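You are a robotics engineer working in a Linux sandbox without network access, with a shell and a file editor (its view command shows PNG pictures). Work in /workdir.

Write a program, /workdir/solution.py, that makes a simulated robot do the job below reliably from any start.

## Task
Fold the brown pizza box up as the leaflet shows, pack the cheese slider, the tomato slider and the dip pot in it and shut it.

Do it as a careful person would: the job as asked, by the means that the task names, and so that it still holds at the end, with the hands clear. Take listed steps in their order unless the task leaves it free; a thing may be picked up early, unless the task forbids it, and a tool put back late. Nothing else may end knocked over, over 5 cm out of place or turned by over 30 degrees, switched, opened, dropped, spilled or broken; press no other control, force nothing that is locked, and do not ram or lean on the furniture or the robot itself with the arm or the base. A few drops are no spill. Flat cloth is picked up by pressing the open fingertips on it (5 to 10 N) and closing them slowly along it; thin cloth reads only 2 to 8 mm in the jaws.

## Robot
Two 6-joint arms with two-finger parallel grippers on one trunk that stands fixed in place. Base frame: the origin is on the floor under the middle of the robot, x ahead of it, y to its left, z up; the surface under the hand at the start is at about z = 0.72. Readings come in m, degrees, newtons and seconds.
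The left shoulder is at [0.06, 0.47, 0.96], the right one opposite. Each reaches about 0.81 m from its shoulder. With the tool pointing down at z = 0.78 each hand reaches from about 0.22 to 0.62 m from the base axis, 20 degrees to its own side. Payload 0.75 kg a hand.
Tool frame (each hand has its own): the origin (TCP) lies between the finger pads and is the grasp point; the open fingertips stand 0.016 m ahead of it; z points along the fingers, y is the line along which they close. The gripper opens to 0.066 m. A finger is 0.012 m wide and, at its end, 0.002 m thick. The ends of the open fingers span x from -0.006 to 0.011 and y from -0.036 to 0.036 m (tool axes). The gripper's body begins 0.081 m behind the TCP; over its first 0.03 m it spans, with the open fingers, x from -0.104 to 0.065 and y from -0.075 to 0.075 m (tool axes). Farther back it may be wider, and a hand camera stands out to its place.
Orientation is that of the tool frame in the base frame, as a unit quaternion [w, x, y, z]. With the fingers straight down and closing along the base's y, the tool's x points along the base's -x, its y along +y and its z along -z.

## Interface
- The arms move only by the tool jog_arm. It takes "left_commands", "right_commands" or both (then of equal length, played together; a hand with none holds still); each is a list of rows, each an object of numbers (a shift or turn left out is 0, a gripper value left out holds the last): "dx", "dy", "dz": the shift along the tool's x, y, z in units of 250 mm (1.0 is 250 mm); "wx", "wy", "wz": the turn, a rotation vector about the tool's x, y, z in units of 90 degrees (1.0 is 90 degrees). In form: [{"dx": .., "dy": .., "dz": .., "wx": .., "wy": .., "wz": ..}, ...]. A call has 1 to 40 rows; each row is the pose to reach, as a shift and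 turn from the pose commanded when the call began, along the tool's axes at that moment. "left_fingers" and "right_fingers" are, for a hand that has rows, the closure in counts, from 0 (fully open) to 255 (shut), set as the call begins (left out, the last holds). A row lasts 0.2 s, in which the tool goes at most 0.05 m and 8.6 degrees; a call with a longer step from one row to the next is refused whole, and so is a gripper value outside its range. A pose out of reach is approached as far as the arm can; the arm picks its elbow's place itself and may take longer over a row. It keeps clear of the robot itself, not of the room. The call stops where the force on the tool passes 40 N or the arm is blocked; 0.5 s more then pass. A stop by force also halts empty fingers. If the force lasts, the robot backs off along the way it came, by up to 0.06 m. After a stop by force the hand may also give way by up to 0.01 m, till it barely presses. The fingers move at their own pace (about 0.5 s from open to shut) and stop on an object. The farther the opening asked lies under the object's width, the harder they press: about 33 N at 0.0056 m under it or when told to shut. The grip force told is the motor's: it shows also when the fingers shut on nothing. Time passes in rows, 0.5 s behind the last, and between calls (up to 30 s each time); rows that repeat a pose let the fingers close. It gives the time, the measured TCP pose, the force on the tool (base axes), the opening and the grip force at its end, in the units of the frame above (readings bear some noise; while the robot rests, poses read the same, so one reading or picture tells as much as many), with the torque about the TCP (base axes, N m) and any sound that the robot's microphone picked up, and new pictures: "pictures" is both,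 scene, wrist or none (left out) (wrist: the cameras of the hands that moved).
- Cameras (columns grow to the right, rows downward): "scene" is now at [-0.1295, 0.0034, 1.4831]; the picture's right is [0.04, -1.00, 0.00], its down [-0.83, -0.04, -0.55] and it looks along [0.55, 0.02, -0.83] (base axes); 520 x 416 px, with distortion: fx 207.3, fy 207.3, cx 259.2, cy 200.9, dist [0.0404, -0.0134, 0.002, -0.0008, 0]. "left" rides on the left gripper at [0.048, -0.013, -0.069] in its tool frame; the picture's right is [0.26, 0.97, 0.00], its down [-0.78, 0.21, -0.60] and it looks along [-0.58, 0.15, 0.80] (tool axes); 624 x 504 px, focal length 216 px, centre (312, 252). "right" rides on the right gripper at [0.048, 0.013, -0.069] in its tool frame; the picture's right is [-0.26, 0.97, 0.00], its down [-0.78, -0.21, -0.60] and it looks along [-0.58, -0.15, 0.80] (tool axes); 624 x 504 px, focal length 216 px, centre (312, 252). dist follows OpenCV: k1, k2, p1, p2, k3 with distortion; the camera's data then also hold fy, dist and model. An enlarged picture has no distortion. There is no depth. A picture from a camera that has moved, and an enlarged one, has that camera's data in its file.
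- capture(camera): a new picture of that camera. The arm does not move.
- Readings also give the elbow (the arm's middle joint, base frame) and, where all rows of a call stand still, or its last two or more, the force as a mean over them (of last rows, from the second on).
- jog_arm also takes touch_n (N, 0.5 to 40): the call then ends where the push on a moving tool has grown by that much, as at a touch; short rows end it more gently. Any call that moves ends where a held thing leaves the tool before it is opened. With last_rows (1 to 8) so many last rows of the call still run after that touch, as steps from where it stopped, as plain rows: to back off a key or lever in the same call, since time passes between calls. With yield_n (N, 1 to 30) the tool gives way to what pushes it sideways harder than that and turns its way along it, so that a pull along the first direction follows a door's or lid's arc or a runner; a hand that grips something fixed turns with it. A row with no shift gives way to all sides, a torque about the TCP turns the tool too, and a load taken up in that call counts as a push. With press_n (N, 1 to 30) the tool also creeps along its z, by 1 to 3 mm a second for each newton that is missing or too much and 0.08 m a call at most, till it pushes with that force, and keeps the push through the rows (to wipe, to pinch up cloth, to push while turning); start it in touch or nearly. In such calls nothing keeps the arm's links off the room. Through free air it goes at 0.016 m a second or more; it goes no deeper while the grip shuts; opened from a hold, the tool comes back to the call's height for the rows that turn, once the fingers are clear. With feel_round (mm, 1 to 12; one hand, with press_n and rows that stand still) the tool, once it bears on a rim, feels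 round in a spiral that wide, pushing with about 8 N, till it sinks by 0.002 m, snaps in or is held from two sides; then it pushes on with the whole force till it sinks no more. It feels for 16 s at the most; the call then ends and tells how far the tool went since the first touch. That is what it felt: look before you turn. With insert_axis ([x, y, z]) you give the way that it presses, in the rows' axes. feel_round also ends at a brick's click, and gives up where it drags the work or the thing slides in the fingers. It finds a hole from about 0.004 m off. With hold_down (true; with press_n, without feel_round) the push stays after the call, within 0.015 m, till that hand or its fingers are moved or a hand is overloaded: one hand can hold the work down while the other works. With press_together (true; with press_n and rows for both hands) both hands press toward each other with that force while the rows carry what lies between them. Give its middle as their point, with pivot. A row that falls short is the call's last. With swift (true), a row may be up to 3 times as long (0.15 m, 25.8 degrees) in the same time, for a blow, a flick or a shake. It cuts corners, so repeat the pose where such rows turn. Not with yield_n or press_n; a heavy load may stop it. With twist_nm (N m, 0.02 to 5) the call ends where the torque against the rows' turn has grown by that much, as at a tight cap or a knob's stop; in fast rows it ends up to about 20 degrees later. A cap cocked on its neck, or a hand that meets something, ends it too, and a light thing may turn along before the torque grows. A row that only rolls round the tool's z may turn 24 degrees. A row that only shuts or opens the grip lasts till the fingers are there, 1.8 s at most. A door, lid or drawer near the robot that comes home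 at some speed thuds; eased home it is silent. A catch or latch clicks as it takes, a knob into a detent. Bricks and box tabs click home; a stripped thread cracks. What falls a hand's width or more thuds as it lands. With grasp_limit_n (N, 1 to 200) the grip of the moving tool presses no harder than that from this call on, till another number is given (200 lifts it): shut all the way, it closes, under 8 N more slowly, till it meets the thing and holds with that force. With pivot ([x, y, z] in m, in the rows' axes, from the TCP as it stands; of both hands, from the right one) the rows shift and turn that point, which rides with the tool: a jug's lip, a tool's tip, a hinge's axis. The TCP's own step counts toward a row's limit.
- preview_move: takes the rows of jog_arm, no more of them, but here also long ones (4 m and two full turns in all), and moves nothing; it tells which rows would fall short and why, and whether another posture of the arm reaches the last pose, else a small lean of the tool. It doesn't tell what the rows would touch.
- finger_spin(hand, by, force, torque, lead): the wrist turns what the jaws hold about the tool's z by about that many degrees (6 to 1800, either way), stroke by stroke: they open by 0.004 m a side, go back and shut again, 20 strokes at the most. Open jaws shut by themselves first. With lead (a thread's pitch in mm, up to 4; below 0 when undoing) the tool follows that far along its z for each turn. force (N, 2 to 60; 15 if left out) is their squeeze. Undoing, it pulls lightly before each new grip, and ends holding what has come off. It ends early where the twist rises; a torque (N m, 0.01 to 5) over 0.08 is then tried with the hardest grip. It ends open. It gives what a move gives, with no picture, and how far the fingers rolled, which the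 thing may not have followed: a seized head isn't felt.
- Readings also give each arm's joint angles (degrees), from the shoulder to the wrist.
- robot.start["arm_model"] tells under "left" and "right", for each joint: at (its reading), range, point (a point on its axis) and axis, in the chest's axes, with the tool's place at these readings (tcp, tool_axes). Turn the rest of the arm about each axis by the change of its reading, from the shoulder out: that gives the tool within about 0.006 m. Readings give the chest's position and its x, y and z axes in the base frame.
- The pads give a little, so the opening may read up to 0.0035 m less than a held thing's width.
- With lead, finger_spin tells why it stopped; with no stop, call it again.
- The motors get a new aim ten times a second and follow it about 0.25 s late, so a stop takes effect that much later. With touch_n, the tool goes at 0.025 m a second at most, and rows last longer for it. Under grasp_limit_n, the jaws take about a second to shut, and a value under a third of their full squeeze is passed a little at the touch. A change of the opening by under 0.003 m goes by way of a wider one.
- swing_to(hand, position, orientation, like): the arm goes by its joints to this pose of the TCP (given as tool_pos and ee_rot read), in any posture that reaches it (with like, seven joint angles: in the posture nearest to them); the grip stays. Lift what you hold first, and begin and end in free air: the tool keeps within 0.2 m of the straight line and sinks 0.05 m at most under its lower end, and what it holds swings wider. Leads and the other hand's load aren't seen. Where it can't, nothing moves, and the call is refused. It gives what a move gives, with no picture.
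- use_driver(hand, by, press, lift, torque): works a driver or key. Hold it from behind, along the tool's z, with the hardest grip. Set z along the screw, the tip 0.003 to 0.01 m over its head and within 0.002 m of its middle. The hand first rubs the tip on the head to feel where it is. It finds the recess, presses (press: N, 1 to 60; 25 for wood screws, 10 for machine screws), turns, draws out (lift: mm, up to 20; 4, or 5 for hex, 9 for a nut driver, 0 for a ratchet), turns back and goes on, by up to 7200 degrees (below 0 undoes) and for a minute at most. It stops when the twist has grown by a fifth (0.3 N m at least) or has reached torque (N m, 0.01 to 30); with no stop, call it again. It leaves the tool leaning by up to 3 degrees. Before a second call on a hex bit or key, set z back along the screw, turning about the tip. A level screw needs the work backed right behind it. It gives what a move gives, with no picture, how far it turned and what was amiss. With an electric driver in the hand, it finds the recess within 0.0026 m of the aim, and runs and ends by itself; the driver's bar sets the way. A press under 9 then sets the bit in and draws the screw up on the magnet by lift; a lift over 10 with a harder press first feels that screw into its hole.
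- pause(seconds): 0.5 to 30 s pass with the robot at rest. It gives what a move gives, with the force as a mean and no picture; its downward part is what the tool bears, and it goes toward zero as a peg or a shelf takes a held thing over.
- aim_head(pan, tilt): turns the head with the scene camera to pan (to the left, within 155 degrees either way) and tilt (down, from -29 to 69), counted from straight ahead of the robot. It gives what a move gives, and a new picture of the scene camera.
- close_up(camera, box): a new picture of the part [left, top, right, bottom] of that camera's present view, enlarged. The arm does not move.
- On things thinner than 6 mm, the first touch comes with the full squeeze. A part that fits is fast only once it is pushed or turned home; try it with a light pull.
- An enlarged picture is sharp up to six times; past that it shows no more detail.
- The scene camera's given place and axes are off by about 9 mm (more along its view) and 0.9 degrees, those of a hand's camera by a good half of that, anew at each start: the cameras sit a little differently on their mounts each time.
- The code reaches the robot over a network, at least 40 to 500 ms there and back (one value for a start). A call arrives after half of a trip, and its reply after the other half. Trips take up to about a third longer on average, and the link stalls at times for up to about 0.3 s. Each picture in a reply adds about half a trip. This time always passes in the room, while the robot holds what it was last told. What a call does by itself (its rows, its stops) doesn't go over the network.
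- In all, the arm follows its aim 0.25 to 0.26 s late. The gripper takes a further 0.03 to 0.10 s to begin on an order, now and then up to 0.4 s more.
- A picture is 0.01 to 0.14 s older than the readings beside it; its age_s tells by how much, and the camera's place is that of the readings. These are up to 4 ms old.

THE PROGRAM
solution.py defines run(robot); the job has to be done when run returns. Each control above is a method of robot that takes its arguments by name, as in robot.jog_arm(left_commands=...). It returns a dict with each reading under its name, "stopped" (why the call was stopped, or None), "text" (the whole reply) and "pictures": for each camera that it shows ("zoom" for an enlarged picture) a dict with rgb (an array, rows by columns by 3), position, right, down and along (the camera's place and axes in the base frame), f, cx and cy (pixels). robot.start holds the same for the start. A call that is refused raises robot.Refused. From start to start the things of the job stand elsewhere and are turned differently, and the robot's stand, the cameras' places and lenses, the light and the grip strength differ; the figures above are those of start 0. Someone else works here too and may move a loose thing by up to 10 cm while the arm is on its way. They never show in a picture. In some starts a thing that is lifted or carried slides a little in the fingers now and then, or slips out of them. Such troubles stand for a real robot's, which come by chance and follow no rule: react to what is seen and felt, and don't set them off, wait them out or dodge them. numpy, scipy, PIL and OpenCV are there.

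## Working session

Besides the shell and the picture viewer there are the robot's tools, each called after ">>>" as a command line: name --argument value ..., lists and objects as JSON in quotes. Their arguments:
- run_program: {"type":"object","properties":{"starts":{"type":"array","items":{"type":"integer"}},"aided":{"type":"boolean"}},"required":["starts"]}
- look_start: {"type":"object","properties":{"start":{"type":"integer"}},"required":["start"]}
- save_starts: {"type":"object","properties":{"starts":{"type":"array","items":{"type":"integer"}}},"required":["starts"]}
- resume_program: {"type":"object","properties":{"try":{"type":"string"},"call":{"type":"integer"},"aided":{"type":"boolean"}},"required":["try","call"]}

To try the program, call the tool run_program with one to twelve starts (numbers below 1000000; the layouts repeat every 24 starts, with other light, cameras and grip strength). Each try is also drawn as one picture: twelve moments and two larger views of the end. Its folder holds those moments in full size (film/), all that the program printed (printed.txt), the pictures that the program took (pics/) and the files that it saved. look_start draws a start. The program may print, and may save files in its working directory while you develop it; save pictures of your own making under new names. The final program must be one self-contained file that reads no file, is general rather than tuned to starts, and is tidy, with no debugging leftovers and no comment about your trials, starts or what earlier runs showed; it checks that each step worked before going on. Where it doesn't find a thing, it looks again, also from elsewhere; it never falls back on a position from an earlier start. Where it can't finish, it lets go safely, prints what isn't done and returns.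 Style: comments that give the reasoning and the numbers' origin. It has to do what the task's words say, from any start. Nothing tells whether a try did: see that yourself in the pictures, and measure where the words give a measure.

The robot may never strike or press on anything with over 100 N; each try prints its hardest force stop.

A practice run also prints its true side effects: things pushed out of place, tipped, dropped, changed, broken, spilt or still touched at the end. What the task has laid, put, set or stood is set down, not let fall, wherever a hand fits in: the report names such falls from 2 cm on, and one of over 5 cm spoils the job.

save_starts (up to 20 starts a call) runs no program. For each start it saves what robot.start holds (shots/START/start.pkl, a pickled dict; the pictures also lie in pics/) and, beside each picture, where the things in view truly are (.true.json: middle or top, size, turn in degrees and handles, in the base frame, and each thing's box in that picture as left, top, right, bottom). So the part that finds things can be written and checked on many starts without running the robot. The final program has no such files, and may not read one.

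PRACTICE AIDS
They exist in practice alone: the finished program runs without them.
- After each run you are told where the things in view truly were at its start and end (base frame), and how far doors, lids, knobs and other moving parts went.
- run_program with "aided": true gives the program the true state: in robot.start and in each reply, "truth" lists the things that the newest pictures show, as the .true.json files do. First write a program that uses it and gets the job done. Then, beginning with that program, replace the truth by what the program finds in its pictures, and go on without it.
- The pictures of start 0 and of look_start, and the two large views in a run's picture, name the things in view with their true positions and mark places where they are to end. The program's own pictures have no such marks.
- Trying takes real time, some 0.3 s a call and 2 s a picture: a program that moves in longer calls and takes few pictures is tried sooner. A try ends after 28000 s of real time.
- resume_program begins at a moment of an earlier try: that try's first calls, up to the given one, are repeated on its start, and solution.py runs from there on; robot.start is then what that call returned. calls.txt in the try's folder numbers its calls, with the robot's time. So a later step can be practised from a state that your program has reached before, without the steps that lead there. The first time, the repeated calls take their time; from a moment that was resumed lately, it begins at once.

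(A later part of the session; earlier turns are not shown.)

```bash
cd /workdir; cat src/c_arm.py src/d_motion.py
```

```text
# ---------------------------------------------------------------- the arms
# Link lengths and joint ranges are those of robot.start['arm_model'].

UPPER_ARM = np.array([59.55, 0.0, 300.0])
FOREARM, HAND = 300.0, 199.7
TOOL_IN_WRIST = np.array([[0.0, 0, 1], [0, 1, 0], [-1, 0, 0]])
JOINT_AXES = (2, 1, 1, 0, 1, 0)
# The elbow is kept off full stretch and the wrist off straight, where small moves need big joint turns.
JOINT_RANGE = np.radians([[-170, 170], [-100, 68], [14, 172], [-170, 170], [14, 120], [-170, 170]])
TIP = np.array([3.3, 0.0, 15.5])     # between the fingers' ends, in the tool frame
FULL_GAP = 66.0

# The joints are springs (N m a radian) with friction: a fixed part (N m) and a share of the load.
# Fitted to how far the readings trail the commands, free and pressing.
STIFFNESS = np.array([65.0, 270, 230, 45, 60, 15])
DRY_FRICTION = np.array([0.32, 0.1, 0.3, 0.08, 0.08, 0.07])
LOAD_FRICTION = 0.36

# The hand as balls (x, y, z, radius) in the tool frame: rail, both cameras, motor and wrist.
HAND_BALLS = np.array(
    [(x, y, -86, 16) for x in (-21, 9) for y in (-60, -36, -12, 12, 36, 60)]
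    + [(53, 13, -83, 15), (53, -13, -83, 15), (34, 0, -92, 16), (-58, 0, -106, 22), (-88, 0, -117, 31),
       (0, 22, -120, 30), (0, -22, -120, 30), (0, 0, -160, 35), (0, 0, -200, 36)], float)
# One finger likewise, y counted from its end's inner face; the first ball is the part that does the touching.
FINGER_BALLS = np.array([(2.7, 3, 8, 5), (1.7, 6.5, -5, 8), (0.6, 10, -19, 11), (-0.5, 14, -34, 14),
                         (12, 17.5, -44, 12), (-14, 17.5, -44, 12), (-1.6, 17, -62, 16)], float)
FINGER_COUNT = 2 * len(FINGER_BALLS)
RADII = np.r_[np.repeat(FINGER_BALLS[:, 3], 2), HAND_BALLS[:, 3], [32] * 6, [40] * 4]

# The plate that carries both shoulders overhangs the table, lower than the box's walls stand; measured in pictures.
PLATE = Slab(rectangle(-250, 170, -600, 600), 73, t=np.array([0, 0, 760.0]))
TABLE_TOP = Slab(rectangle(-2000, 2000, -2000, 2000), 500, t=np.array([0, 0, TABLE - 500]))

Way = namedtuple('Way', 'tip R force step', defaults=(NO_FORCE, 10.0))


def chain(shoulder, q):
    """For any array of postures: joint axes, points on them, the tip and the tool's axes."""
    R = np.broadcast_to(np.eye(3), q.shape[:-1] + (3, 3))
    p = np.broadcast_to(shoulder, q.shape[:-1] + (3,))
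    axes, points = [], []
    links = {1: UPPER_ARM, 2: np.array([FOREARM, 0, 0]), 5: np.array([HAND, 0, 0])}
    for j, axis in enumerate(JOINT_AXES):
        axes.append(R[..., axis])
        points.append(p)
        R = R @ rot(axis, q[..., j] - (np.pi / 2 if j == 2 else 0))
        if j in links:
            p = p + R @ links[j]
    R = R @ TOOL_IN_WRIST
    return np.stack(axes, -2), np.stack(points, -2), p + R @ TIP, R


def finger_counts(gap):
    """Closure counts for an opening; the linkage is slightly curved."""
    return int(round(np.interp(gap, [0, 24, 45, FULL_GAP], [255, 160, 80, 0])))


class Arm:
    """One arm. Postures are true joint angles: the readings plus the offsets found by calibration."""

    def __init__(self, name):
        side = 1 if name == 'left' else -1
        self.name = name
        self.shoulder = np.array([60.0, 470.0 * side, 960.0])
        self.signs = np.array([-1, 1, 1, -1, 1, -1]) if side > 0 else np.ones(6)
        self.offsets = np.zeros(6)
        self.q = self.read = self.sent = self.mount = None     # aim, reading, last command, camera place
        self.sliding = np.zeros(6)                             # which way each joint's friction was last taken up
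        self.force = NO_FORCE
        self.gap, self.holding = FULL_GAP, False

    def pose(self, q=None):
        return chain(self.shoulder, self.q if q is None else q)[2:]

    def measured(self):
        return self.read + self.offsets

    def solve(self, tip, R):
        """The elbow-up, wrist-down posture for any array of poses; nan where out of reach."""
        wrist_R = R @ TOOL_IN_WRIST.T
        w = tip - R @ TIP - wrist_R[..., 0] * HAND - self.shoulder
        r, d = np.hypot(w[..., 0], w[..., 1]), norm(w)
        upper, crank = norm(UPPER_ARM), np.arctan2(UPPER_ARM[0], UPPER_ARM[2])
        c = (upper ** 2 + d ** 2 - FOREARM ** 2) / (2 * upper * d)
        raised = np.pi / 2 - np.arctan2(w[..., 2], r) - np.arccos(np.where(abs(c) < 1, c, np.nan))
        q0, q1 = np.arctan2(w[..., 1], w[..., 0]), raised - crank
        q2 = np.arctan2(r - upper * np.sin(raised), w[..., 2] - upper * np.cos(raised)) - q1
        M = np.swapaxes(rot(2, q0) @ rot(1, q1 + q2 - np.pi / 2), -1, -2) @ wrist_R
        return np.stack([q0, q1, q2, np.arctan2(M[..., 1, 0], -M[..., 2, 0]),
                         np.arccos(np.clip(M[..., 0, 0], -1, 1)), np.arctan2(M[..., 0, 1], M[..., 0, 2])], -1)

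    def balls(self, q=None, gap=None):
        """Centres of the balls that cover fingers, hand, forearm and upper arm."""
        _, points, tip, R = chain(self.shoulder, self.q if q is None else q)
        fingers = np.repeat(FINGER_BALLS[:, :3], 2, axis=0)
        fingers[:, 1] += (self.gap if gap is None else gap) / 2
        fingers[1::2, 1] *= -1
        hand = (np.r_[fingers, HAND_BALLS[:, :3]] - TIP) @ np.swapaxes(R, -1, -2) + tip[..., None, :]
        shoulder, elbow, wrist = (points[..., j, None, :] for j in (1, 2, 4))
        return np.concatenate([hand, wrist + (elbow - wrist) * np.linspace(1 / 6, 1, 6)[:, None],
                               elbow + (shoulder - elbow) * np.linspace(0.15, 0.6, 4)[:, None]], -2)

    def command_for(self, q, force):
        """The TCP pose to command so that the soft joints come to rest at q, pushing with that force."""
        axes, points, tip, R = chain(self.shoulder, q)
        elbow, wrist = points[2], points[4]
        masses = ((1, 0.8, points[1] + (elbow - points[1]) * 0.7), (2, 0.8, elbow + (wrist - elbow) * 0.55),
                  (4, 0.4, wrist + (tip - wrist) * 0.23), (5, 0.6, tip + R @ [-18, 0, -115]))
        weight = sum(np.cross(axes, (at - points) / 1000) @ UP * 9.81 * kg * (np.arange(6) <= last)
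                     for last, kg, at in masses)
        push = np.cross(axes, (tip - points) / 1000) @ force
        friction = DRY_FRICTION + LOAD_FRICTION * abs(weight + push)
        # What the robot's own weight compensation leaves over grows with the shoulder's load.
        load = -weight[1]
        sag = np.radians([0, -0.15 * (load - 6), 0.08 * (load - 7), 0.3, -0.1 * (load - 7), -0.2])
        tip, R = self.pose(q - self.offsets + sag + (push + friction * self.sliding) / STIFFNESS)
        return tip - R @ TIP, R


def joint_room(q):
    """Degrees left to the nearest end of a joint's range."""
    room = np.degrees(np.minimum(q - JOINT_RANGE[:, 0], JOINT_RANGE[:, 1] - q).min(-1))
    return np.nan_to_num(room, nan=-99)


def clearance(balls, solids, skip=0):
    """Least distance from the balls, but for the first 'skip', to any of the solids."""
    least = np.full(balls.shape[:-2], 999.0)
    for solid in solids:
        least = np.minimum(least, (solid.distance(balls[..., skip:, :]) - RADII[skip:]).min(-1))
    return least


def arm_to_arm(a, b):
    squares = (a ** 2).sum(-1)[..., :, None] + (b ** 2).sum(-1)[..., None, :] - 2 * a @ np.swapaxes(b, -1, -2)
    return (np.sqrt(np.maximum(squares, 0)) - RADII[:, None] - RADII).min((-1, -2))


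# ---------------------------------------------------------------- moving

Plan = namedtuple('Plan', 'score arm R index tips q balls')


def tilted(toward, lean, side, roll=0.0):
    """Tool axes with the wrist leaning 'toward' and to the left of that; at roll 0 the jaws close that way."""
    across = np.cross(UP, toward)
    z = -unit(UP + np.multiply.outer(np.tan(np.radians(lean)), toward)
              + np.multiply.outer(np.tan(np.radians(side)), across))
    return frame(z, np.cross(z, across)) @ rot(2, np.radians(roll))


def resting_height(R):
    """How far above a level surface the middle of the tilted 10 x 4 mm tip is when it touches."""
    return 4.9 * abs(R[..., 2, 0]) + 2 * abs(R[..., 2, 1])


class Mover:
    """Plays paths on the robot and finds paths that keep clear of the room and the other arm."""

    def __init__(self, robot):
        self.robot = robot
        self.left, self.right = self.arms = Arm('left'), Arm('right')
        self.rng = np.random.default_rng(0)
        self.box = None
        self.things = {}        # everything on the table but the box, as slabs
        self.heard = ''
        self.take(robot.start)
        for arm in self.arms:
            arm.q, arm.sent = arm.measured(), self.tool_reading(arm)

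    def other(self, arm):
        return self.right if arm is self.left else self.left

    def tool_reading(self, arm):
        w, x, y, z = self.reply[arm.name + '_ee_rot']
        return np.array(self.reply[arm.name + '_tool_pos']) * 1000, Rotation.from_quat([x, y, z, w]).as_matrix()

    def opening(self, arm):
        return self.reply[arm.name + '_finger_gap'] * 1000

    def take(self, reply):
        """Note a reply. Joint readings are rounded to 0.1 degrees, so the finer tool reading sharpens them."""
        self.reply = reply
        self.heard += reply['text']
        for arm in self.arms:
            q = np.radians(np.delete(reply[arm.name + '_joint angles'], 2)) * arm.signs
            p, R = self.tool_reading(arm)
            axes, points, tip, R_joints = chain(arm.shoulder, q)
            tcp = tip - R_joints @ TIP
            rates = np.r_[np.cross(axes, tcp - points).T / 0.1, axes.T / 0.0012, np.eye(6) / 0.0005]
            misses = np.r_[(p - tcp) / 0.1, turn_vector(R @ R_joints.T) / 0.0012, np.zeros(6)]
            arm.read = q + np.linalg.lstsq(rates, misses, rcond=None)[0]
        return reply

    def play(self, paths, gaps=None, **options):
        """Run lists of (posture, force), one row each, on one or both arms."""
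        count = max(len(path) for path in paths.values())
        poses = {}
        for arm, path in paths.items():
            poses[arm] = [arm.sent]
            for q, force in path + path[-1:] * (count - len(path)):
                axes, points, tip, _ = chain(arm.shoulder, q)
                # Friction acts against the way each joint goes; a growing push sinks in by 0.25 mm a newton.
                sink = 0.25 * force * max(1 - norm(arm.force) / max(norm(force), 1e-6), 0)
                shift = q - arm.q + np.linalg.solve(np.c_[np.cross(axes, tip - points), axes].T, np.r_[sink, 0, 0, 0])
                arm.sliding = np.clip(arm.sliding + shift / np.radians(0.08), -1, 1)
                arm.q, arm.force = q, force
                poses[arm].append(arm.command_for(q, force))
        rows = {arm: [] for arm in paths}
        for k in range(count):      # a row may go 50 mm and 8.6 degrees at most
            steps = {arm: (seq[k + 1][0] - seq[k][0], turn_vector(seq[k][1].T @ seq[k + 1][1]))
                     for arm, seq in poses.items()}
            parts = int(max(max(norm(d) / 48, np.degrees(norm(w)) / 8.4) for d, w in steps.values())) + 1
            for arm, (d, w) in steps.items():
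                p, R = poses[arm][k]
                rows[arm] += [(p + d * i / parts, R @ turn(w * i / parts)) for i in range(1, parts + 1)]
        for arm, gap in (gaps or {}).items():
            arm.gap = gap
            options[arm.name + '_fingers'] = finger_counts(gap)
        for first in range(0, len(rows[arm]), 40):
            for arm in paths:
                p0, R0 = arm.sent
                options[arm.name + '_commands'] = [
                    dict(zip(('dx', 'dy', 'dz', 'wx', 'wy', 'wz'),
                             np.r_[(p - p0) @ R0 / 250, turn_vector(R0.T @ R) / (np.pi / 2)].tolist()))
                    for p, R in rows[arm][first:first + 40]]
                arm.sent = rows[arm][first:first + 40][-1]
            if self.take(self.robot.jog_arm(**options))['stopped']:
                for arm in paths:
                    arm.q, arm.sent, arm.force = arm.measured(), self.tool_reading(arm), NO_FORCE
                raise Miss(self.reply['stopped'])
            for arm in paths:
                if f'{arm.name} hand out of reach' in self.reply['text'] and (
                        norm(arm.pose(arm.measured())[0] - arm.pose()[0]) > 9):
                    self.settle(arm)
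                    raise Miss(f'the {arm.name} hand fell short')

    def straight(self, arm, ways):
        """Rows that take the tip through the ways in straight lines."""
        (tip, R), force, rows = arm.pose(), arm.force, []
        for way in ways:
            w = turn_vector(R.T @ way.R)
            count = max(1, int(np.ceil(max(norm(way.tip - tip) / way.step, np.degrees(norm(w)) / 6,
                                           norm(way.force - force) / 6) - 1e-6)))
            for f in np.arange(1, count + 1) / count:
                q = arm.solve(tip + (way.tip - tip) * f, R @ turn(w * f))
                if joint_room(q) < -9 or abs(q - (rows[-1][0] if rows else arm.q)).max() > 1:
                    raise Miss(f'the {arm.name} arm cannot follow its path')
                rows.append((q, force + (way.force - force) * f))
            tip, R, force = way.tip, way.R, way.force
        return rows

    def move(self, arm, *ways, gap=None, rest=0, **options):
        """Move one hand. If the other presses on the box, it leans against half of the sideways push."""
        rows = self.straight(arm, ways or [Way(*arm.pose(), arm.force)])
        paths = {arm: rows + rows[-1:] * rest}
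        holder = self.other(arm)
        if holder.force[2] < 0 and any(force.any() for _, force in rows):
            paths[holder] = [(holder.q, np.r_[-force[:2] / 2, holder.force[2]]) for _, force in rows]
        self.play(paths, None if gap is None else {arm: gap}, **options)

    def settle(self, arm):
        """In free air: put what the arm is off its aim into the next commands."""
        arm.q = arm.measured()
        arm.sent = arm.command_for(arm.q, arm.force)

    def room(self):
        return [PLATE, *self.things.values()]

    def rate(self, arm, R, tips, gap, boxes, touched=(), cost=0.0, keep=30):
        """The best of many strokes, whose tip passes tips[:, k] with axes R or R[:, k] while the box is boxes[k].

        The fingers may touch the named panels and come down to the table; all else should stay 25 mm off.
        """
        q = arm.solve(tips, R if R.ndim == 4 else R[:, None])
        room = joint_room(q).min(1)
        smooth = abs(np.diff(q, axis=1, prepend=q[:, :1])).max((1, 2)) < 1.5
        index = np.flatnonzero((room > 0) & smooth)
        q, cost = q[index], np.broadcast_to(cost, len(R))[index]
        balls = arm.balls(q, gap)
        clear = np.minimum(clearance(balls, self.room()), clearance(balls, [TABLE_TOP], FINGER_COUNT)).min(1)
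        near = clear < 40       # the robot refuses commands that meet its plate, and those lack the offsets
        clear[near] = np.minimum(clear[near], clearance(arm.balls(q[near] - arm.offsets, gap), [PLATE]).min(1) + 2)
        for k, box in enumerate(boxes):
            at = balls[:, min(k, q.shape[1] - 1)]
            clear = np.minimum(clear, clearance(at, box.solids(), FINGER_COUNT))
            clear = np.minimum(clear, clearance(at, box.solids(*touched), 2) + 10)
        score = (np.minimum(clear, 25) + 3 * np.minimum(clear - 10, 0) + 0.5 * np.minimum(room[index], 15)
                 - cost - 1.5 * abs(q[:, 0] - arm.q).max(1))
        return [Plan(score[i], arm, R[index[i]], index[i], tips[index[i]], q[i], balls[i])
                for i in np.argsort(-score)[:keep] if clear[i] > 3]

    @staticmethod
    def pair(first, second):
        """The best two plans, one of each list, that also keep the arms apart: score and both plans."""
        best = -np.inf, None, None
        scores, balls = np.array([b.score for b in second]), np.array([b.balls for b in second], np.float32)
        for a in first if second else ():
            hopeful = np.flatnonzero(a.score + scores + 30 > best[0])
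            if len(hopeful):
                apart = arm_to_arm(a.balls.astype(np.float32), balls[hopeful, :, None]).min((1, 2))
                total = a.score + scores[hopeful] + np.minimum(apart, 30) + 3 * np.minimum(apart - 15, 0)
                total[apart < 6] = -np.inf
                if total.max() > best[0]:
                    best = total.max(), a, second[hopeful[total.argmax()]]
        return best

    def free_space(self, arm, q, gap):
        balls = arm.balls(q, gap)
        solids = self.room() + [TABLE_TOP] + (self.box.solids() if self.box else [])
        return np.minimum(clearance(balls, solids), arm_to_arm(balls, self.other(arm).balls()) - 5)

    def route(self, arm, goal, gap):
        """Postures from here to the goal with straight, free joint moves between them; None if none is found."""
        nodes = [arm.q, goal]
        for q in (arm.q, goal):
            tip, R = arm.pose(q)
            home = unit((arm.shoulder - tip) * [1, 1, 0])
            nodes += [arm.solve(tip + shift, R) for d in (25, 60, 130)
                      for shift in (UP * d, -R[:, 2] * d, (UP + home) * d)]
            spread = tip + UP * 130 + home * 60 + self.rng.normal(0, 70, (25, 3))
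            nodes += list(arm.solve(spread, Rotation.from_rotvec(self.rng.normal(0, 0.3, (25, 3))).as_matrix() @ R))
        nodes = np.array(nodes[:2] + [q for q in nodes[2:] if joint_room(q) > 0])
        tips, space = arm.pose(nodes)[0], self.free_space(arm, nodes, gap)

        def length(i, j):
            return max(norm(tips[i] - tips[j]) / 45, np.degrees(abs(nodes[i] - nodes[j]).max()) / 8)

        def free(i, j):
            f = np.linspace(0, 1, int(3 * length(i, j)) + 3)
            wanted = np.minimum(20, np.minimum(space[i] + 12 * f * length(i, j) / 4,
                                               space[j] + 12 * (1 - f) * length(i, j) / 4) - 2)
            return (self.free_space(arm, nodes[i] + f[:, None] * (nodes[j] - nodes[i]), gap) > wanted).all()

        queue, done = [(0.0, 0.0, [0])], set()
        while queue:
            _, so_far, path = heapq.heappop(queue)
            if path[-1] in done or (len(path) > 1 and not free(*path[-2:])):
                continue
            if path[-1] == 1:
                return nodes[path]
            done.add(path[-1])
            for j in range(len(nodes)):
                if j not in done and (j == 1 or space[j] > 15):
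                    total = so_far + length(path[-1], j) + 1
                    heapq.heappush(queue, (total + length(j, 1), total, path + [j]))
        return None

    def fly(self, arm, tip, R, gap=None, **options):
        """Take a free hand to a pose, sending the other one out of the way if it has to."""
        goal = arm.solve(tip, R)
        if joint_room(goal) < -9:
            raise Miss(f'a place is out of reach of the {arm.name} arm')
        other, widest = self.other(arm), max(arm.gap, gap or 0)
        crowded = arm_to_arm(arm.balls(goal, widest), other.balls()) < 30 and not other.force.any()
        postures = None if crowded else self.route(arm, goal, widest)
        if postures is None and not other.force.any() and norm(other.pose()[0] - self.parking(other)) > 30:
            self.park(other)
        if postures is None:
            postures = self.route(arm, goal, widest)
        if postures is None:
            raise Miss(f'no free way for the {arm.name} arm')
        rows = []
        for a, b in zip(postures, postures[1:]):
            tips, axes = arm.pose(a + np.linspace(0, 1, 11)[:, None] * (b - a))
            turns = np.degrees(norm(turn_vector(np.swapaxes(axes[:-1], 1, 2) @ axes[1:])))
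            count = int(10 * max(norm(np.diff(tips, axis=0)).max() / 40, turns.max() / 7.5)) + 1
            rows += [(a + (b - a) * f, NO_FORCE) for f in np.r_[np.arange(1, count + 1) / count, 1]]
        self.play({arm: rows}, None if gap is None else {arm: gap}, **options)
        self.settle(arm)

    @staticmethod
    def parking(arm):
        """Well above the table and off to the arm's own side."""
        return np.array([300.0, arm.shoulder[1] * 0.75, 1060.0])

    def park(self, arm):
        R = tilted(np.array([0.0, 1.0, 0.0]), np.zeros(12), np.zeros(12), np.arange(12) * 30.0)
        tips = np.broadcast_to(self.parking(arm), (12, 1, 3))
        self.fly(arm, self.parking(arm), self.rate(arm, R, tips, arm.gap, [])[0].R)
```

```bash
cd /workdir; cat src/f_fold.py
```

```text
# ---------------------------------------------------------------- folding
# Measured on this card: a crease bent to some angle springs back to 0.64 of what that exceeds 15 degrees,
# and resists with about 1.6 N mm a radian for each mm of its length.

HOLD_FORCE = 24.0       # on the base: with the finger's friction enough for the folds, and well under the 40 N stop
EDGE_PUSH = 9.5         # on a flat panel's edge: enough to lift it past its yield, less than the holder bears
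FOLD_GAP = 40.0


def rest_after(peak):
    return 0.64 * max(peak - 15, 0)


def peak_for(rest):
    return rest / 0.64 + 15


def fold_force(angle, rest, length, radius):
    return 1.6 * length * np.radians(max(angle - max(rest, rest_after(angle)), 0)) / radius


def outer_finger(R, outward, gap):
    """From between the jaws to the end of the finger that lies toward 'outward'."""
    y = R[..., 1]
    return y * np.sign(np.sum(y * outward, axis=-1, keepdims=True)) * gap / 2


def under_edge(edge, radial, outward, depth, R):
    """Where the tip is when a panel's edge has ridden 'depth' up the outer finger's face.

    Once the panel is steeper than the finger, the finger's end pushes on its face, that far from the edge.
    """
    along = np.cross(UP, outward)
    down = unit(R[..., 2] - np.multiply.outer(R[..., 2] @ along, along))
    steeper = (-radial @ outward > down @ outward)[..., None]
    return edge + depth * np.where(steeper, -radial, down) - outer_finger(R, outward, FOLD_GAP)


class Folder(Watcher):
    """The folds. One hand presses the box on the table, the other works."""

    def __init__(self, robot):
        super().__init__(robot)
        self.peaks = {}

    def insist(self, what, done, attempt, tries=5):
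        """Attempt a step, draw back and look, until the look shows that it is done."""
        for _ in range(tries):
            if done():
                return
            try:
                attempt()
            except Miss as miss:
                self.note('miss', what, miss)
                print(f'Failed to {what} ({miss}), looking again.')
            self.withdraw()
            self.look()
        if not done():
            raise GiveUp(f'could not {what}')

    def withdraw(self):
        """Take all push off both hands, loosen their hold and lift them the way that is freest."""
        for arm in self.arms:
            if arm.force.any():
                arm.q = arm.measured()
            if arm.holding:
                self.release(arm, self.opening(arm) + 20)
        paths = {}
        for arm in self.arms:
            tip, R = arm.pose()
            if tip[2] < TABLE + 75:
                ups = UP - np.linspace(0, 1, 4)[:, None] * R[:, 2] * [1, 1, 0] / max(-R[2, 2], 0.5)
                tips = tip + ups[:, None] * np.linspace(0, TABLE + 85 - tip[2], 7)[1:, None]
                space = np.nan_to_num(self.free_space(arm, arm.solve(tips, R), arm.gap), nan=-99)
                paths[arm] = self.straight(arm, [Way(tip, R), Way(tips[np.minimum(space, 20).sum(1).argmax(), -1], R, step=25)])
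        if paths:
            self.play(paths)

    def best_place(self, wish, shapes, margin, hands=()):
        """The place nearest the wished one where the box, in all these shapes, keeps a margin to the room.

        'hands' are further points of the blank's frame that should be as free.
        """
        shapes = [shape.moved((0, 0, 0)) for shape in shapes]
        points = np.concatenate([rim_points(shape)[::12] for shape in shapes]
                                + [slab.world(np.c_[slab.corners, 0 * slab.offsets])
                                   for shape in shapes for slab in shape.solids()]
                                + [np.reshape(hands, (-1, 3)) + UP * TABLE])
        best = np.array(wish, float)
        for spread in (30, 10, 4):
            places = best + self.rng.normal(0, spread, (150, 3)) * [1, 1, 0.15] * np.arange(150).clip(0, 1)[:, None]
            at = points @ np.swapaxes(rot(2, np.radians(places[:, 2])), 1, 2) + (places * [1, 1, 0])[:, None]
            # If it cannot be helped, the tray may be nudged; the leaflet less so, and the plate not at all.
            tight = sum({'plate': 20, 'leaflet': 4}.get(name, 0.3) * norm(np.maximum(margin - solid.distance(at), 0)) ** 2
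                        for name, solid in (self.things | {'plate': PLATE}).items())
            best = places[(tight + norm((places - wish) * [1, 1, 4])).argmin()]
        return best

    def pressing_plans(self, arm, spots, boxes, keep=300, dragged=None):
        """Ways to press with the shut fingers on one of the spots (u, v) of the panels that lie on the table."""
        n = 900
        lean, side = self.rng.uniform(-46, 46, (2, n))
        R = tilted(np.array([1.0, 0, 0]), lean, side, self.rng.uniform(-180, 180, n))
        spots = np.c_[np.array(spots)[self.rng.integers(len(spots), size=n)], CARD + resting_height(R)]
        places = [boxes[0]] + [dragged] * bool(dragged)
        tips = np.stack([box.slabs[box.ground].world(spots) for box in places], 1)
        tilt = np.degrees(np.arccos(-R[:, 2, 2]))
        flat = [name for name in PANELS if all(box.axes(name)[2, 2] > 0.99 for box in boxes)]
        return self.rate(arm, R, tips, 0, boxes + places[1:], flat, 0.1 * tilt + np.maximum(tilt - 42, 0), keep)

    def team(self, options):
        """Of several (worker's plans, holder's plans), the best pair."""
        score, work, hold = max((self.pair(*option) for option in options), key=lambda found: found[0])
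        self.note('team', score, work, hold)
        if work is None:
            raise Miss('there is no room for both hands')
        return work, hold

    def make_room(self, arm, postures):
        """Park the other hand if it is near any of these postures."""
        other = self.other(arm)
        if arm_to_arm(arm.balls(postures), other.balls()).min() < 30 and not other.force.any():
            self.park(other)

    def hover(self, arm, tip, R, gap):
        """Come to a place above the work and take out what the arm is off there."""
        self.fly(arm, tip, R, gap)
        self.move(arm, Way(tip, R), rest=1)

    def press(self, plan, force=HOLD_FORCE):
        tip, R = plan.tips[0], plan.R
        self.make_room(plan.arm, plan.q)
        self.hover(plan.arm, tip + UP * 18, R, 0)
        self.move(plan.arm, Way(tip, R, step=6), Way(tip, R, -UP * force), rest=1)

    def drag(self, place):
        """Drag the flat blank under two pressing fingers, which grip the card a little better than the table does.

        They press far apart and near the corners of panels, or the table's friction would win in a turn.
        """
        start, end = self.box, self.box.moved(place)
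        spots = {self.left: [(120, 80), (75, 80), (70, 130), (120, 130), (175, 75), (120, 40)],
                 self.right: [(-120, -80), (-75, -80), (-70, -130), (-120, -130), (-170, -75), (-75, -40)]}
        plans = self.team([[self.pressing_plans(arm, spots[arm], [start], 40, end) for arm in self.arms]])
        for plan in plans:
            self.press(plan, 12)
        aims = {plan.arm: plan.tips[0] for plan in plans}
        for share in (1, 0.6, 0.6):
            left = [(plan.tips[1] - plan.arm.pose(plan.arm.measured())[0]) * [1, 1, 0] for plan in plans]
            if max(norm(left)) < 5:
                break
            paths = {}
            for plan, d in zip(plans, left):
                tips = np.linspace(aims[plan.arm], aims[plan.arm] + d * share, int(max(norm(left)) / 10) + 3)
                force = 2.5 * d / max(norm(d), 5) - UP * 12
                paths[plan.arm] = [(plan.arm.solve(tip, plan.R), force) for tip in [*tips, tips[-1]]]
                aims[plan.arm] = tips[-1]
            self.play(paths)
        self.box = end

    def pinch(self, arm, force=14):
        """Shut the jaws on card, so lightly that their opening still shows whether there is any."""
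        arm.holding = True
        self.move(arm, gap=0, rest=5, grasp_limit_n=force)
        self.show(arm, 'pinch')
        if self.opening(arm) < 0.7:
            raise Miss('the jaws shut on nothing')

    def release(self, arm, gap):
        arm.holding = False
        self.move(arm, gap=gap, rest=2, grasp_limit_n=200)

    def pinch_pose(self, box, name, along, depth, side, flip):
        """Tip and axes for the jaws astride a standing wall, 'depth' down from its top, the wrist leaning along it."""
        crease, angle = box.crease(name), box.angles[name]
        z = -np.multiply.outer(cos(side), crease.radial(angle)) - np.multiply.outer(sin(side), crease.along)
        tip = (crease.middle + crease.radial(angle) * (PANELS[name].reach - depth)
               + np.multiply.outer(along, crease.along))
        return tip, frame(z, np.multiply.outer(flip, crease.normal(angle)))

    def shift(self, place, walls):
        """Pinch one of the standing walls and slide the box along the table."""
        start, end, n = self.box, self.box.moved(place), 200
        boxes, plans = [start, start, end], []
        for name in walls:
            grasp = self.rng.uniform(-55, 55, n), 24, self.rng.uniform(-35, 35, n), self.rng.choice([-1, 1], n)
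            tips, R = (np.stack(part, 1) for part in zip(*[self.pinch_pose(box, name, *grasp) for box in boxes]))
            tips[:, 0] -= R[:, 0, :, 2] * 45
            for arm in self.arms:
                plans += self.rate(arm, R, tips, 30, boxes, [name], abs(grasp[0]) / 20 + abs(grasp[2]) / 8, 1)
        if not plans:
            raise Miss('no hand can get hold of the box')
        _, arm, R, _, tips, _, _ = max(plans, key=lambda plan: plan.score)
        self.make_room(arm, arm.solve(tips, R))
        self.hover(arm, tips[0], R[0], 30)
        self.move(arm, Way(tips[1], R[1]))
        self.pinch(arm)
        self.move(arm, Way(tips[1] + UP * 3, R[1]), Way(tips[2] + UP * 3, R[2]), Way(tips[2], R[2]), rest=1)
        self.box = end
        self.release(arm, 30)

    def edge_stroke(self, name, start, peak, R, swing, along):
        """Box and way for each step of the stroke that raises a panel whose edge is off the table.

        Past upright the hand leans back by 'swing' more, which spares reach.
        """
        crease, reach = self.box.crease(name), PANELS[name].reach
        steps = []
        for angle in np.linspace(start, peak, int((peak - start) / 6) + 2):
            depth = np.interp(angle, [start + 15, start + 50], [min(reach * sin(start), 12), 12])
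            axes = about(crease.along, swing * np.interp(angle, [70, 125], [0, 1])) @ R
            tip = under_edge(crease.point(angle, reach, along), crease.radial(angle), crease.out, depth, axes)
            force = (0.8 * fold_force(angle, start, 176, reach - depth) * crease.normal(angle)
                     - np.interp(angle, [25, 55], [6, 0]) * crease.radial(angle))
            steps.append((self.box.folded({name: angle}), Way(tip, axes, force)))
        return steps

    def plan_lift(self, name, stroke, alongs, inwards):
        """Both hands' parts in a stroke that starts at the edge of a panel; the holder presses in line with it.

        The open hand leans 15 degrees away from the panel, so that the finger's face is a steep ramp.
        Returns the holder's plan, the working arm, its axes at the first touch, and the stroke's arguments.
        """
        box, crease, n = self.box, self.box.crease(name), 250
        lean, side = self.rng.uniform(10, 22, n), self.rng.uniform(14, 28, n) * self.rng.choice([-1, 1], n)
        flip, swing = self.rng.choice([0, 180], n), self.rng.uniform(0, 28, n)
        R = tilted(crease.out, lean, side, flip)
        first = tilted(crease.out, lean - 5, -3 * np.sign(side), flip + 12 * np.sign(side))
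        options = []
        for along in alongs:
            steps = stroke(R, swing, along)
            boxes, ways = zip(*[steps[k] for k in np.r_[0, np.linspace(0, len(steps) - 1, 5), 1].astype(int)])
            tips = np.stack([way.tip for way in ways], 1)
            tips[:, :2] += crease.out * 8
            tips[:, -1] += UP * 15 - crease.out * 40        # where the soft arm jumps to if the finger slips off
            axes = np.stack([first] + [way.R for way in ways[1:]], 1)
            spots = [(crease.middle + crease.along * (along + aside) - crease.out * inward - box.at(0, 0))
                     @ box.axes()[:2].T for aside in (-20, 0, 20) for inward in inwards]
            cost = 0.5 * abs(lean - 15) + 0.3 * (abs(side) - 14) + abs(along) / 25 + swing / 20
            touched = [name, 'wall top', 'inner wall'] if name == 'front wall' else [name]
            options += [([plan._replace(index=(plan.index, along))
                          for plan in self.rate(arm, axes, tips, FOLD_GAP, boxes, touched, cost)],
                         self.pressing_plans(self.other(arm), spots, list(boxes[1:6:2]))) for arm in self.arms]
        work, hold = self.team(options)
        i, along = work.index
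        return hold, work.arm, first[i], (R[i], swing[i], along)

    def engage_edge(self, arm, R, tip, force, outward):
        """Bring the finger down beside the edge, onto the table if the edge is low, and up to it."""
        low = tip[2] - abs(R[2, 1]) * FOLD_GAP / 2 < TABLE + 2
        tip, down = tip + UP * 4.9 * abs(R[2, 0]), -UP * 5 * low
        self.hover(arm, tip + outward * 8 + UP * 12, R, FOLD_GAP)
        self.move(arm, Way(tip + outward * 7, R, NO_FORCE, 5), Way(tip + outward * 7, R, down), Way(tip, R, down, 4),
                  Way(tip, R, force + down), rest=1)

    def start_lift(self, arm, first, R, crease, reach, along):
        """Flat card offers no gap to get under: push on its edge, and return the ways that lift it by 33 degrees.

        One corner of the finger's end takes the edge up by friction. That would slip at about 15 degrees,
        so after 4 mm the hand rocks from the axes 'first' to R, which walks the other corner under the edge.
        """
        corner = np.array([4.9 * np.sign(R[2, 0]), 0, 0])

        def way(angle, axes):
            return Way(crease.point(angle, reach, along) - outer_finger(axes, crease.out, FOLD_GAP) - axes @ corner, axes,
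                       fold_force(angle, 0, 176, reach) * crease.normal(angle) - EDGE_PUSH * crease.radial(angle), 3)

        ways = [way(0, first), way(5, first), way(8, frame(R[:, 2], first[:, 1])), way(9, R)]
        self.engage_edge(arm, first, ways[0].tip, ways[0].force, crease.out)
        return ways + [way(angle, R) for angle in range(12, 34, 3)]

    def overbend(self, name, rest):
        """How far to bend a crease for it to rest at 'rest': further each time that it has stayed short."""
        now, last = self.box.angles[name], self.peaks.get(name, 0)
        more = min((rest - now) / 0.64, 15) if last and now > rest_after(last) - 20 else 0
        self.peaks[name] = max(peak_for(rest), last + more)
        return self.peaks[name]

    def raise_panel(self, name, rest, dwell=0):
        """Fold a panel up from the table and past its place."""
        peak, crease, start = self.overbend(name, rest), self.box.crease(name), self.box.angles[name]
        hold, arm, first, (R, swing, along) = self.plan_lift(
            name, lambda *how: self.edge_stroke(name, 0, peak, *how), (-70, -35, 0, 35, 70), (100, 120, 140, 155))
        self.press(hold)
        if start < 3:
            self.trace(arm, name, self.start_lift(arm, first, R, crease, PANELS[name].reach, along))
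            tip = arm.pose()[0]
            self.move(arm, Way(tip, R), Way(tip + crease.out * 18, R))
            start = 6
        steps = self.edge_stroke(name, start, peak, R, swing, along)
        self.engage_edge(arm, R, steps[0][1].tip, steps[0][1].force, crease.out)
        self.trace(arm, name, [way for _, way in steps])
        self.box = self.box.folded({name: rest_after(peak)})
        if dwell:
            self.take(self.robot.pause(seconds=dwell))
        back = [way for box, way in steps if box.angles[name] > rest_after(peak) - 20][::-3]
        self.move(arm, *[Way(way.tip, way.R, step=20) for way in back[1:]])

    def ear_stroke(self, name, peak, lean, flip):
        """Box and way for each step that turns a pinched ear, the wrist leaning toward the ear's crease.

        The jaws reach 15 mm down and cross the top edge 39 mm from the crease, which leaves the inner finger
        room up to 152 degrees. On the way they bring the side wall to 87 degrees, where the ear's lower edge
        still clears the card under it.
        """
        side, steps = PANELS[name].parent, []
        start, upright = self.box.angles[name], self.box.angles[side]
        for angle in np.linspace(start, peak, int((peak - start) / 5.9) + 2):
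            box = self.box.folded({name: angle, side: np.interp(angle, [start, start + 25], [upright, 87])})
            crease = box.folded({side: min(box.angles[side] + 5, 87)}).crease(name)
            up = crease.along * np.sign(crease.along[2])
            z = np.multiply.outer(sin(lean), crease.radial(angle)) - np.multiply.outer(cos(lean), up)
            u, v = np.sign(PANELS[name].hinge)
            steps.append((box, Way(box.at(u * (88.2 + 39), v * 150.2, CARD / 2, name) + z * 15,
                                   frame(z, np.multiply.outer(flip, crease.normal(angle))))))
        return steps

    def turn_ear(self, name, rest):
        """Pinch an ear and roll the hand about its crease. A mere push would lean the softer side wall over."""
        peak, gap = min(self.overbend(name, rest), 150), 20 if name == 'back ear+' else 30
        lean, flip = np.tile(np.arange(-15, 28, 3.0), 2), np.repeat([1, -1], 15)
        steps = self.ear_stroke(name, peak, lean, flip)
        boxes, ways = zip(*[steps[k] for k in np.linspace(0, len(steps) - 1, 7).astype(int)])
        tips, R = (np.stack(part, 1) for part in list(zip(*ways))[:2])
        u, v = np.sign(PANELS[name].hinge)
        spots = [(a, b) for a in (-40, 0, 40) for b in (-40, 0, 40) if np.hypot(a - 75 * u, b - 70 * v) > 125]
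        spots += [(a, b) for a in (165, 178, 190) for b in (55, 68, 80)]
        work, hold = self.team([(self.rate(arm, R, tips, 20, boxes, [name, PANELS[name].parent], abs(lean) / 5),
                                 self.pressing_plans(self.other(arm), spots, list(boxes[::3]))) for arm in self.arms])
        arm, steps = work.arm, self.ear_stroke(name, peak, lean[work.index], flip[work.index])
        self.press(hold)
        first = steps[0][1]
        self.hover(arm, first.tip - first.R[:, 2] * 32, first.R, gap)
        self.move(arm, first)
        self.pinch(arm)
        self.trace(arm, name, [way for _, way in steps])
        self.box = self.box.folded({name: rest_after(peak) - 6})
        self.move(arm, *[way for box, way in steps[-2::-1] if box.angles[name] > rest_after(peak) - 9])
        self.release(arm, 24)

    def strip(self, wall, top):
        """The box with its front wall at an angle, and the two creases of the wall top sharing the angle 'top'."""
        return self.box.folded({'front wall': wall, 'wall top': top / 2, 'inner wall': top / 2})

    def strip_stroke(self, R, swing, along):
        """Box and way for each step that raises the front wall by the free edge of the inner wall.

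        The push that gives the finger its grip bends the wall top. The finger then works its way down to
        the front wall itself, or else the top would fold over before the wall is up.
        """
        foot, steps = self.box.crease('front wall'), []
        keys = np.array([(0, 0, 0), (0, 34, 0), (15, 42, 5), (35, 46, 12), (55, 42, 28), (72, 30, 50), (90, 18, 62)])
        for k in np.r_[0, np.arange(1, 6.01, 0.25)]:
            wall, top, depth = (np.interp(k, range(7), column) for column in keys.T)
            box = self.strip(wall, top)
            crease = box.crease('inner wall')
            edge, radial = crease.point(top / 2, PANELS['inner wall'].reach, along), crease.radial(top / 2)
            chord = wall + top / 2
            force = (0.8 * fold_force(max(wall, 15), 0, 196, 105 - depth) * foot.normal(chord)
                     - np.interp(wall, [0, 35], [7, 0]) * foot.radial(chord))
            steps.append((box, Way(under_edge(edge, radial, foot.out, depth, R), R, force)))
        return steps

    def raise_strip(self):
        hold, arm, first, (R, swing, along) = self.plan_lift('front wall', self.strip_stroke, (-20, 0, 20),
                                                             (110, 130, 150))
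        self.press(hold)
        steps = self.strip_stroke(R, swing, along)
        ways = self.start_lift(arm, first, R, self.strip(0, 0).crease('wall top'), 58.3, along)
        self.trace(arm, 'front wall', ways + [way for _, way in steps[2:]])
        self.box = self.strip(50, 20)
        self.take(self.robot.pause(seconds=5))
        back = [Way(way.tip, R, step=20) for box, way in steps[-2::-2] if box.angles['front wall'] > 60]
        self.move(arm, *back, Way(back[-1].tip + self.box.axes()[0] * 30, R, step=20),
                  Way(back[-1].tip + self.box.axes()[0] * 45 + UP * 65, R, step=20))

    def tuck_stroke(self, side, flip, along):
        """Box, way and opening for each step that folds the inner wall over and down.

        The inner finger leads the inner wall, 30 mm from its crease. The hand leans outward, so that the other
        finger gets behind the front wall early; closing, it keeps that upright, and the wall top ends up
        between the two.
        """
        out, steps = self.box.axes()[0], []
        wall, top = self.box.angles['front wall'], self.box.angles['wall top'] + self.box.angles['inner wall']
        keys = [(62, 28, 28, 66), (75, 35, 28, 66), (79, 50, 28, 66), (80, 65, 28, 66), (81, 78, 28, 66), (82, 90, 28, 66),
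                (84, 90, 27, 59), (86, 90, 26, 52), (88, 90, 25, 46), (89, 92, 24, 41), (89, 108, 20, 37),
                (89, 125, 15, 33), (89, 138, 10, 29), (89, 149, 6, 25), (89, 158, 3, 21), (89, 166, 0, 17)]
        keys = [(wall, top, 28, 66)] * 2 + [key for key in keys if key[1] > top or key[3] < 66]
        for k, (wall, top, lean, gap) in enumerate(keys):
            box, R = self.strip(wall, top), tilted(out, lean + 0 * side, side, flip)
            crease = box.crease('inner wall')
            tip = crease.point(top / 2, 30, along) + outer_finger(R, out, gap) - crease.normal(top / 2) * 22 * (k == 0)
            steps.append((box, Way(tip, R, 0.7 * fold_force(top / 2, 0, 188, 30) * crease.normal(top / 2) * (k > 1)), gap))
        return steps

    def tuck_strip(self):
        side, flip = np.tile(np.arange(-28, 29, 2.0), 2), np.repeat([0, 180], 29)
        spots, options = [(a, b) for a in (-60, -40, -20) for b in (-40, -20, 0, 20, 40)], []
        for along in (-15, 0, 15):
            steps = self.tuck_stroke(side, flip, along)
            boxes, ways, _ = zip(*[steps[k] for k in np.linspace(0, len(steps) - 1, 7).astype(int)])
            tips, R = (np.stack(part, 1) for part in list(zip(*ways))[:2])
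            options += [([plan._replace(index=(plan.index, along)) for plan in self.rate(
                arm, R, tips, 50, boxes, ['front wall', 'wall top', 'inner wall'], abs(side) / 5 + abs(along) / 10)],
                self.pressing_plans(self.other(arm), spots, list(boxes[::3]))) for arm in self.arms]
        work, hold = self.team(options)
        arm, (i, along) = work.arm, work.index
        steps = self.tuck_stroke(side[i], flip[i], along)
        self.press(hold)
        self.hover(arm, *steps[0][1][:2], FULL_GAP)
        for box, way, gap in steps[1:]:
            self.trace(arm, 'front wall', [way], gap=gap)
        self.box, self.heard = self.strip(90, 180), ''
        tip, R = self.box.at(118, along, -CARD / 2 + 6.4, 'front wall'), steps[-1][1].R
        arm.holding = True
        self.trace(arm, 'front wall', [Way(tip, R)] * 3, gap=0)
        self.trace(arm, 'front wall', [Way(tip, R, -self.box.axes()[0] * 6)] * 3)
        self.trace(arm, 'front wall', [Way(tip, R)])
        self.release(arm, 30)

    def bring(self, place, slack=6):
        """Slide the box to a place: by a wall if one stands, else flat."""
        walls = [name for name in ('side-', 'side+') if self.box.angles[name] > 60]
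        self.insist('slide the box to where the hands have room',
                    lambda: norm((self.box.place - place) * [1, 1, 2.5]) < slack,
                    lambda: self.shift(place, walls) if walls else self.drag(place))

    def fold(self, name, rest, slack, how, **options):
        self.insist(f'fold the {name}', lambda: self.box.angles[name] > rest - slack,
                    lambda: how(name, rest, **options))

    def fold_sides(self):
        for name, wish, slack in (('side-', (311, -191, 45), 16), ('side+', (345, -215, 42), 6)):
            if self.box.angles[name] < 73:
                self.bring(self.best_place(wish, [self.box.folded({name: angle}) for angle in (0, 45, 60, 85)], 8), slack)
                self.fold(name, 79, 6, self.raise_panel, dwell=10)

    def fold_ears(self):
        """Once the ear next to the robot's plate is in, the box can come nearer to the left arm."""
        self.bring(self.best_place((378, -205, 46), [self.box], 5, [(-152, 142, 90)]))
        self.fold('back ear+', 85, 15, self.turn_ear)
        self.bring(self.best_place((305, -160, 47), [self.box], 12))
        for name in ('front ear+', 'front ear-', 'back ear-'):
            self.fold(name, 85, 15, self.turn_ear)

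    def fold_front(self):
        hands = [(u, v, height) for u, height in ((226, 3), (255, 42)) for v in (-30, 0, 30)]
        self.bring(self.best_place((305, -175, 46), [self.box], 8, hands))
        self.insist('raise the front wall', lambda: self.box.angles['front wall'] > 30, self.raise_strip, 2)
        self.save('strip')
        self.insist('lock the front wall', lambda: self.box.angles['front wall'] > 80, self.tuck_strip, 2)
```

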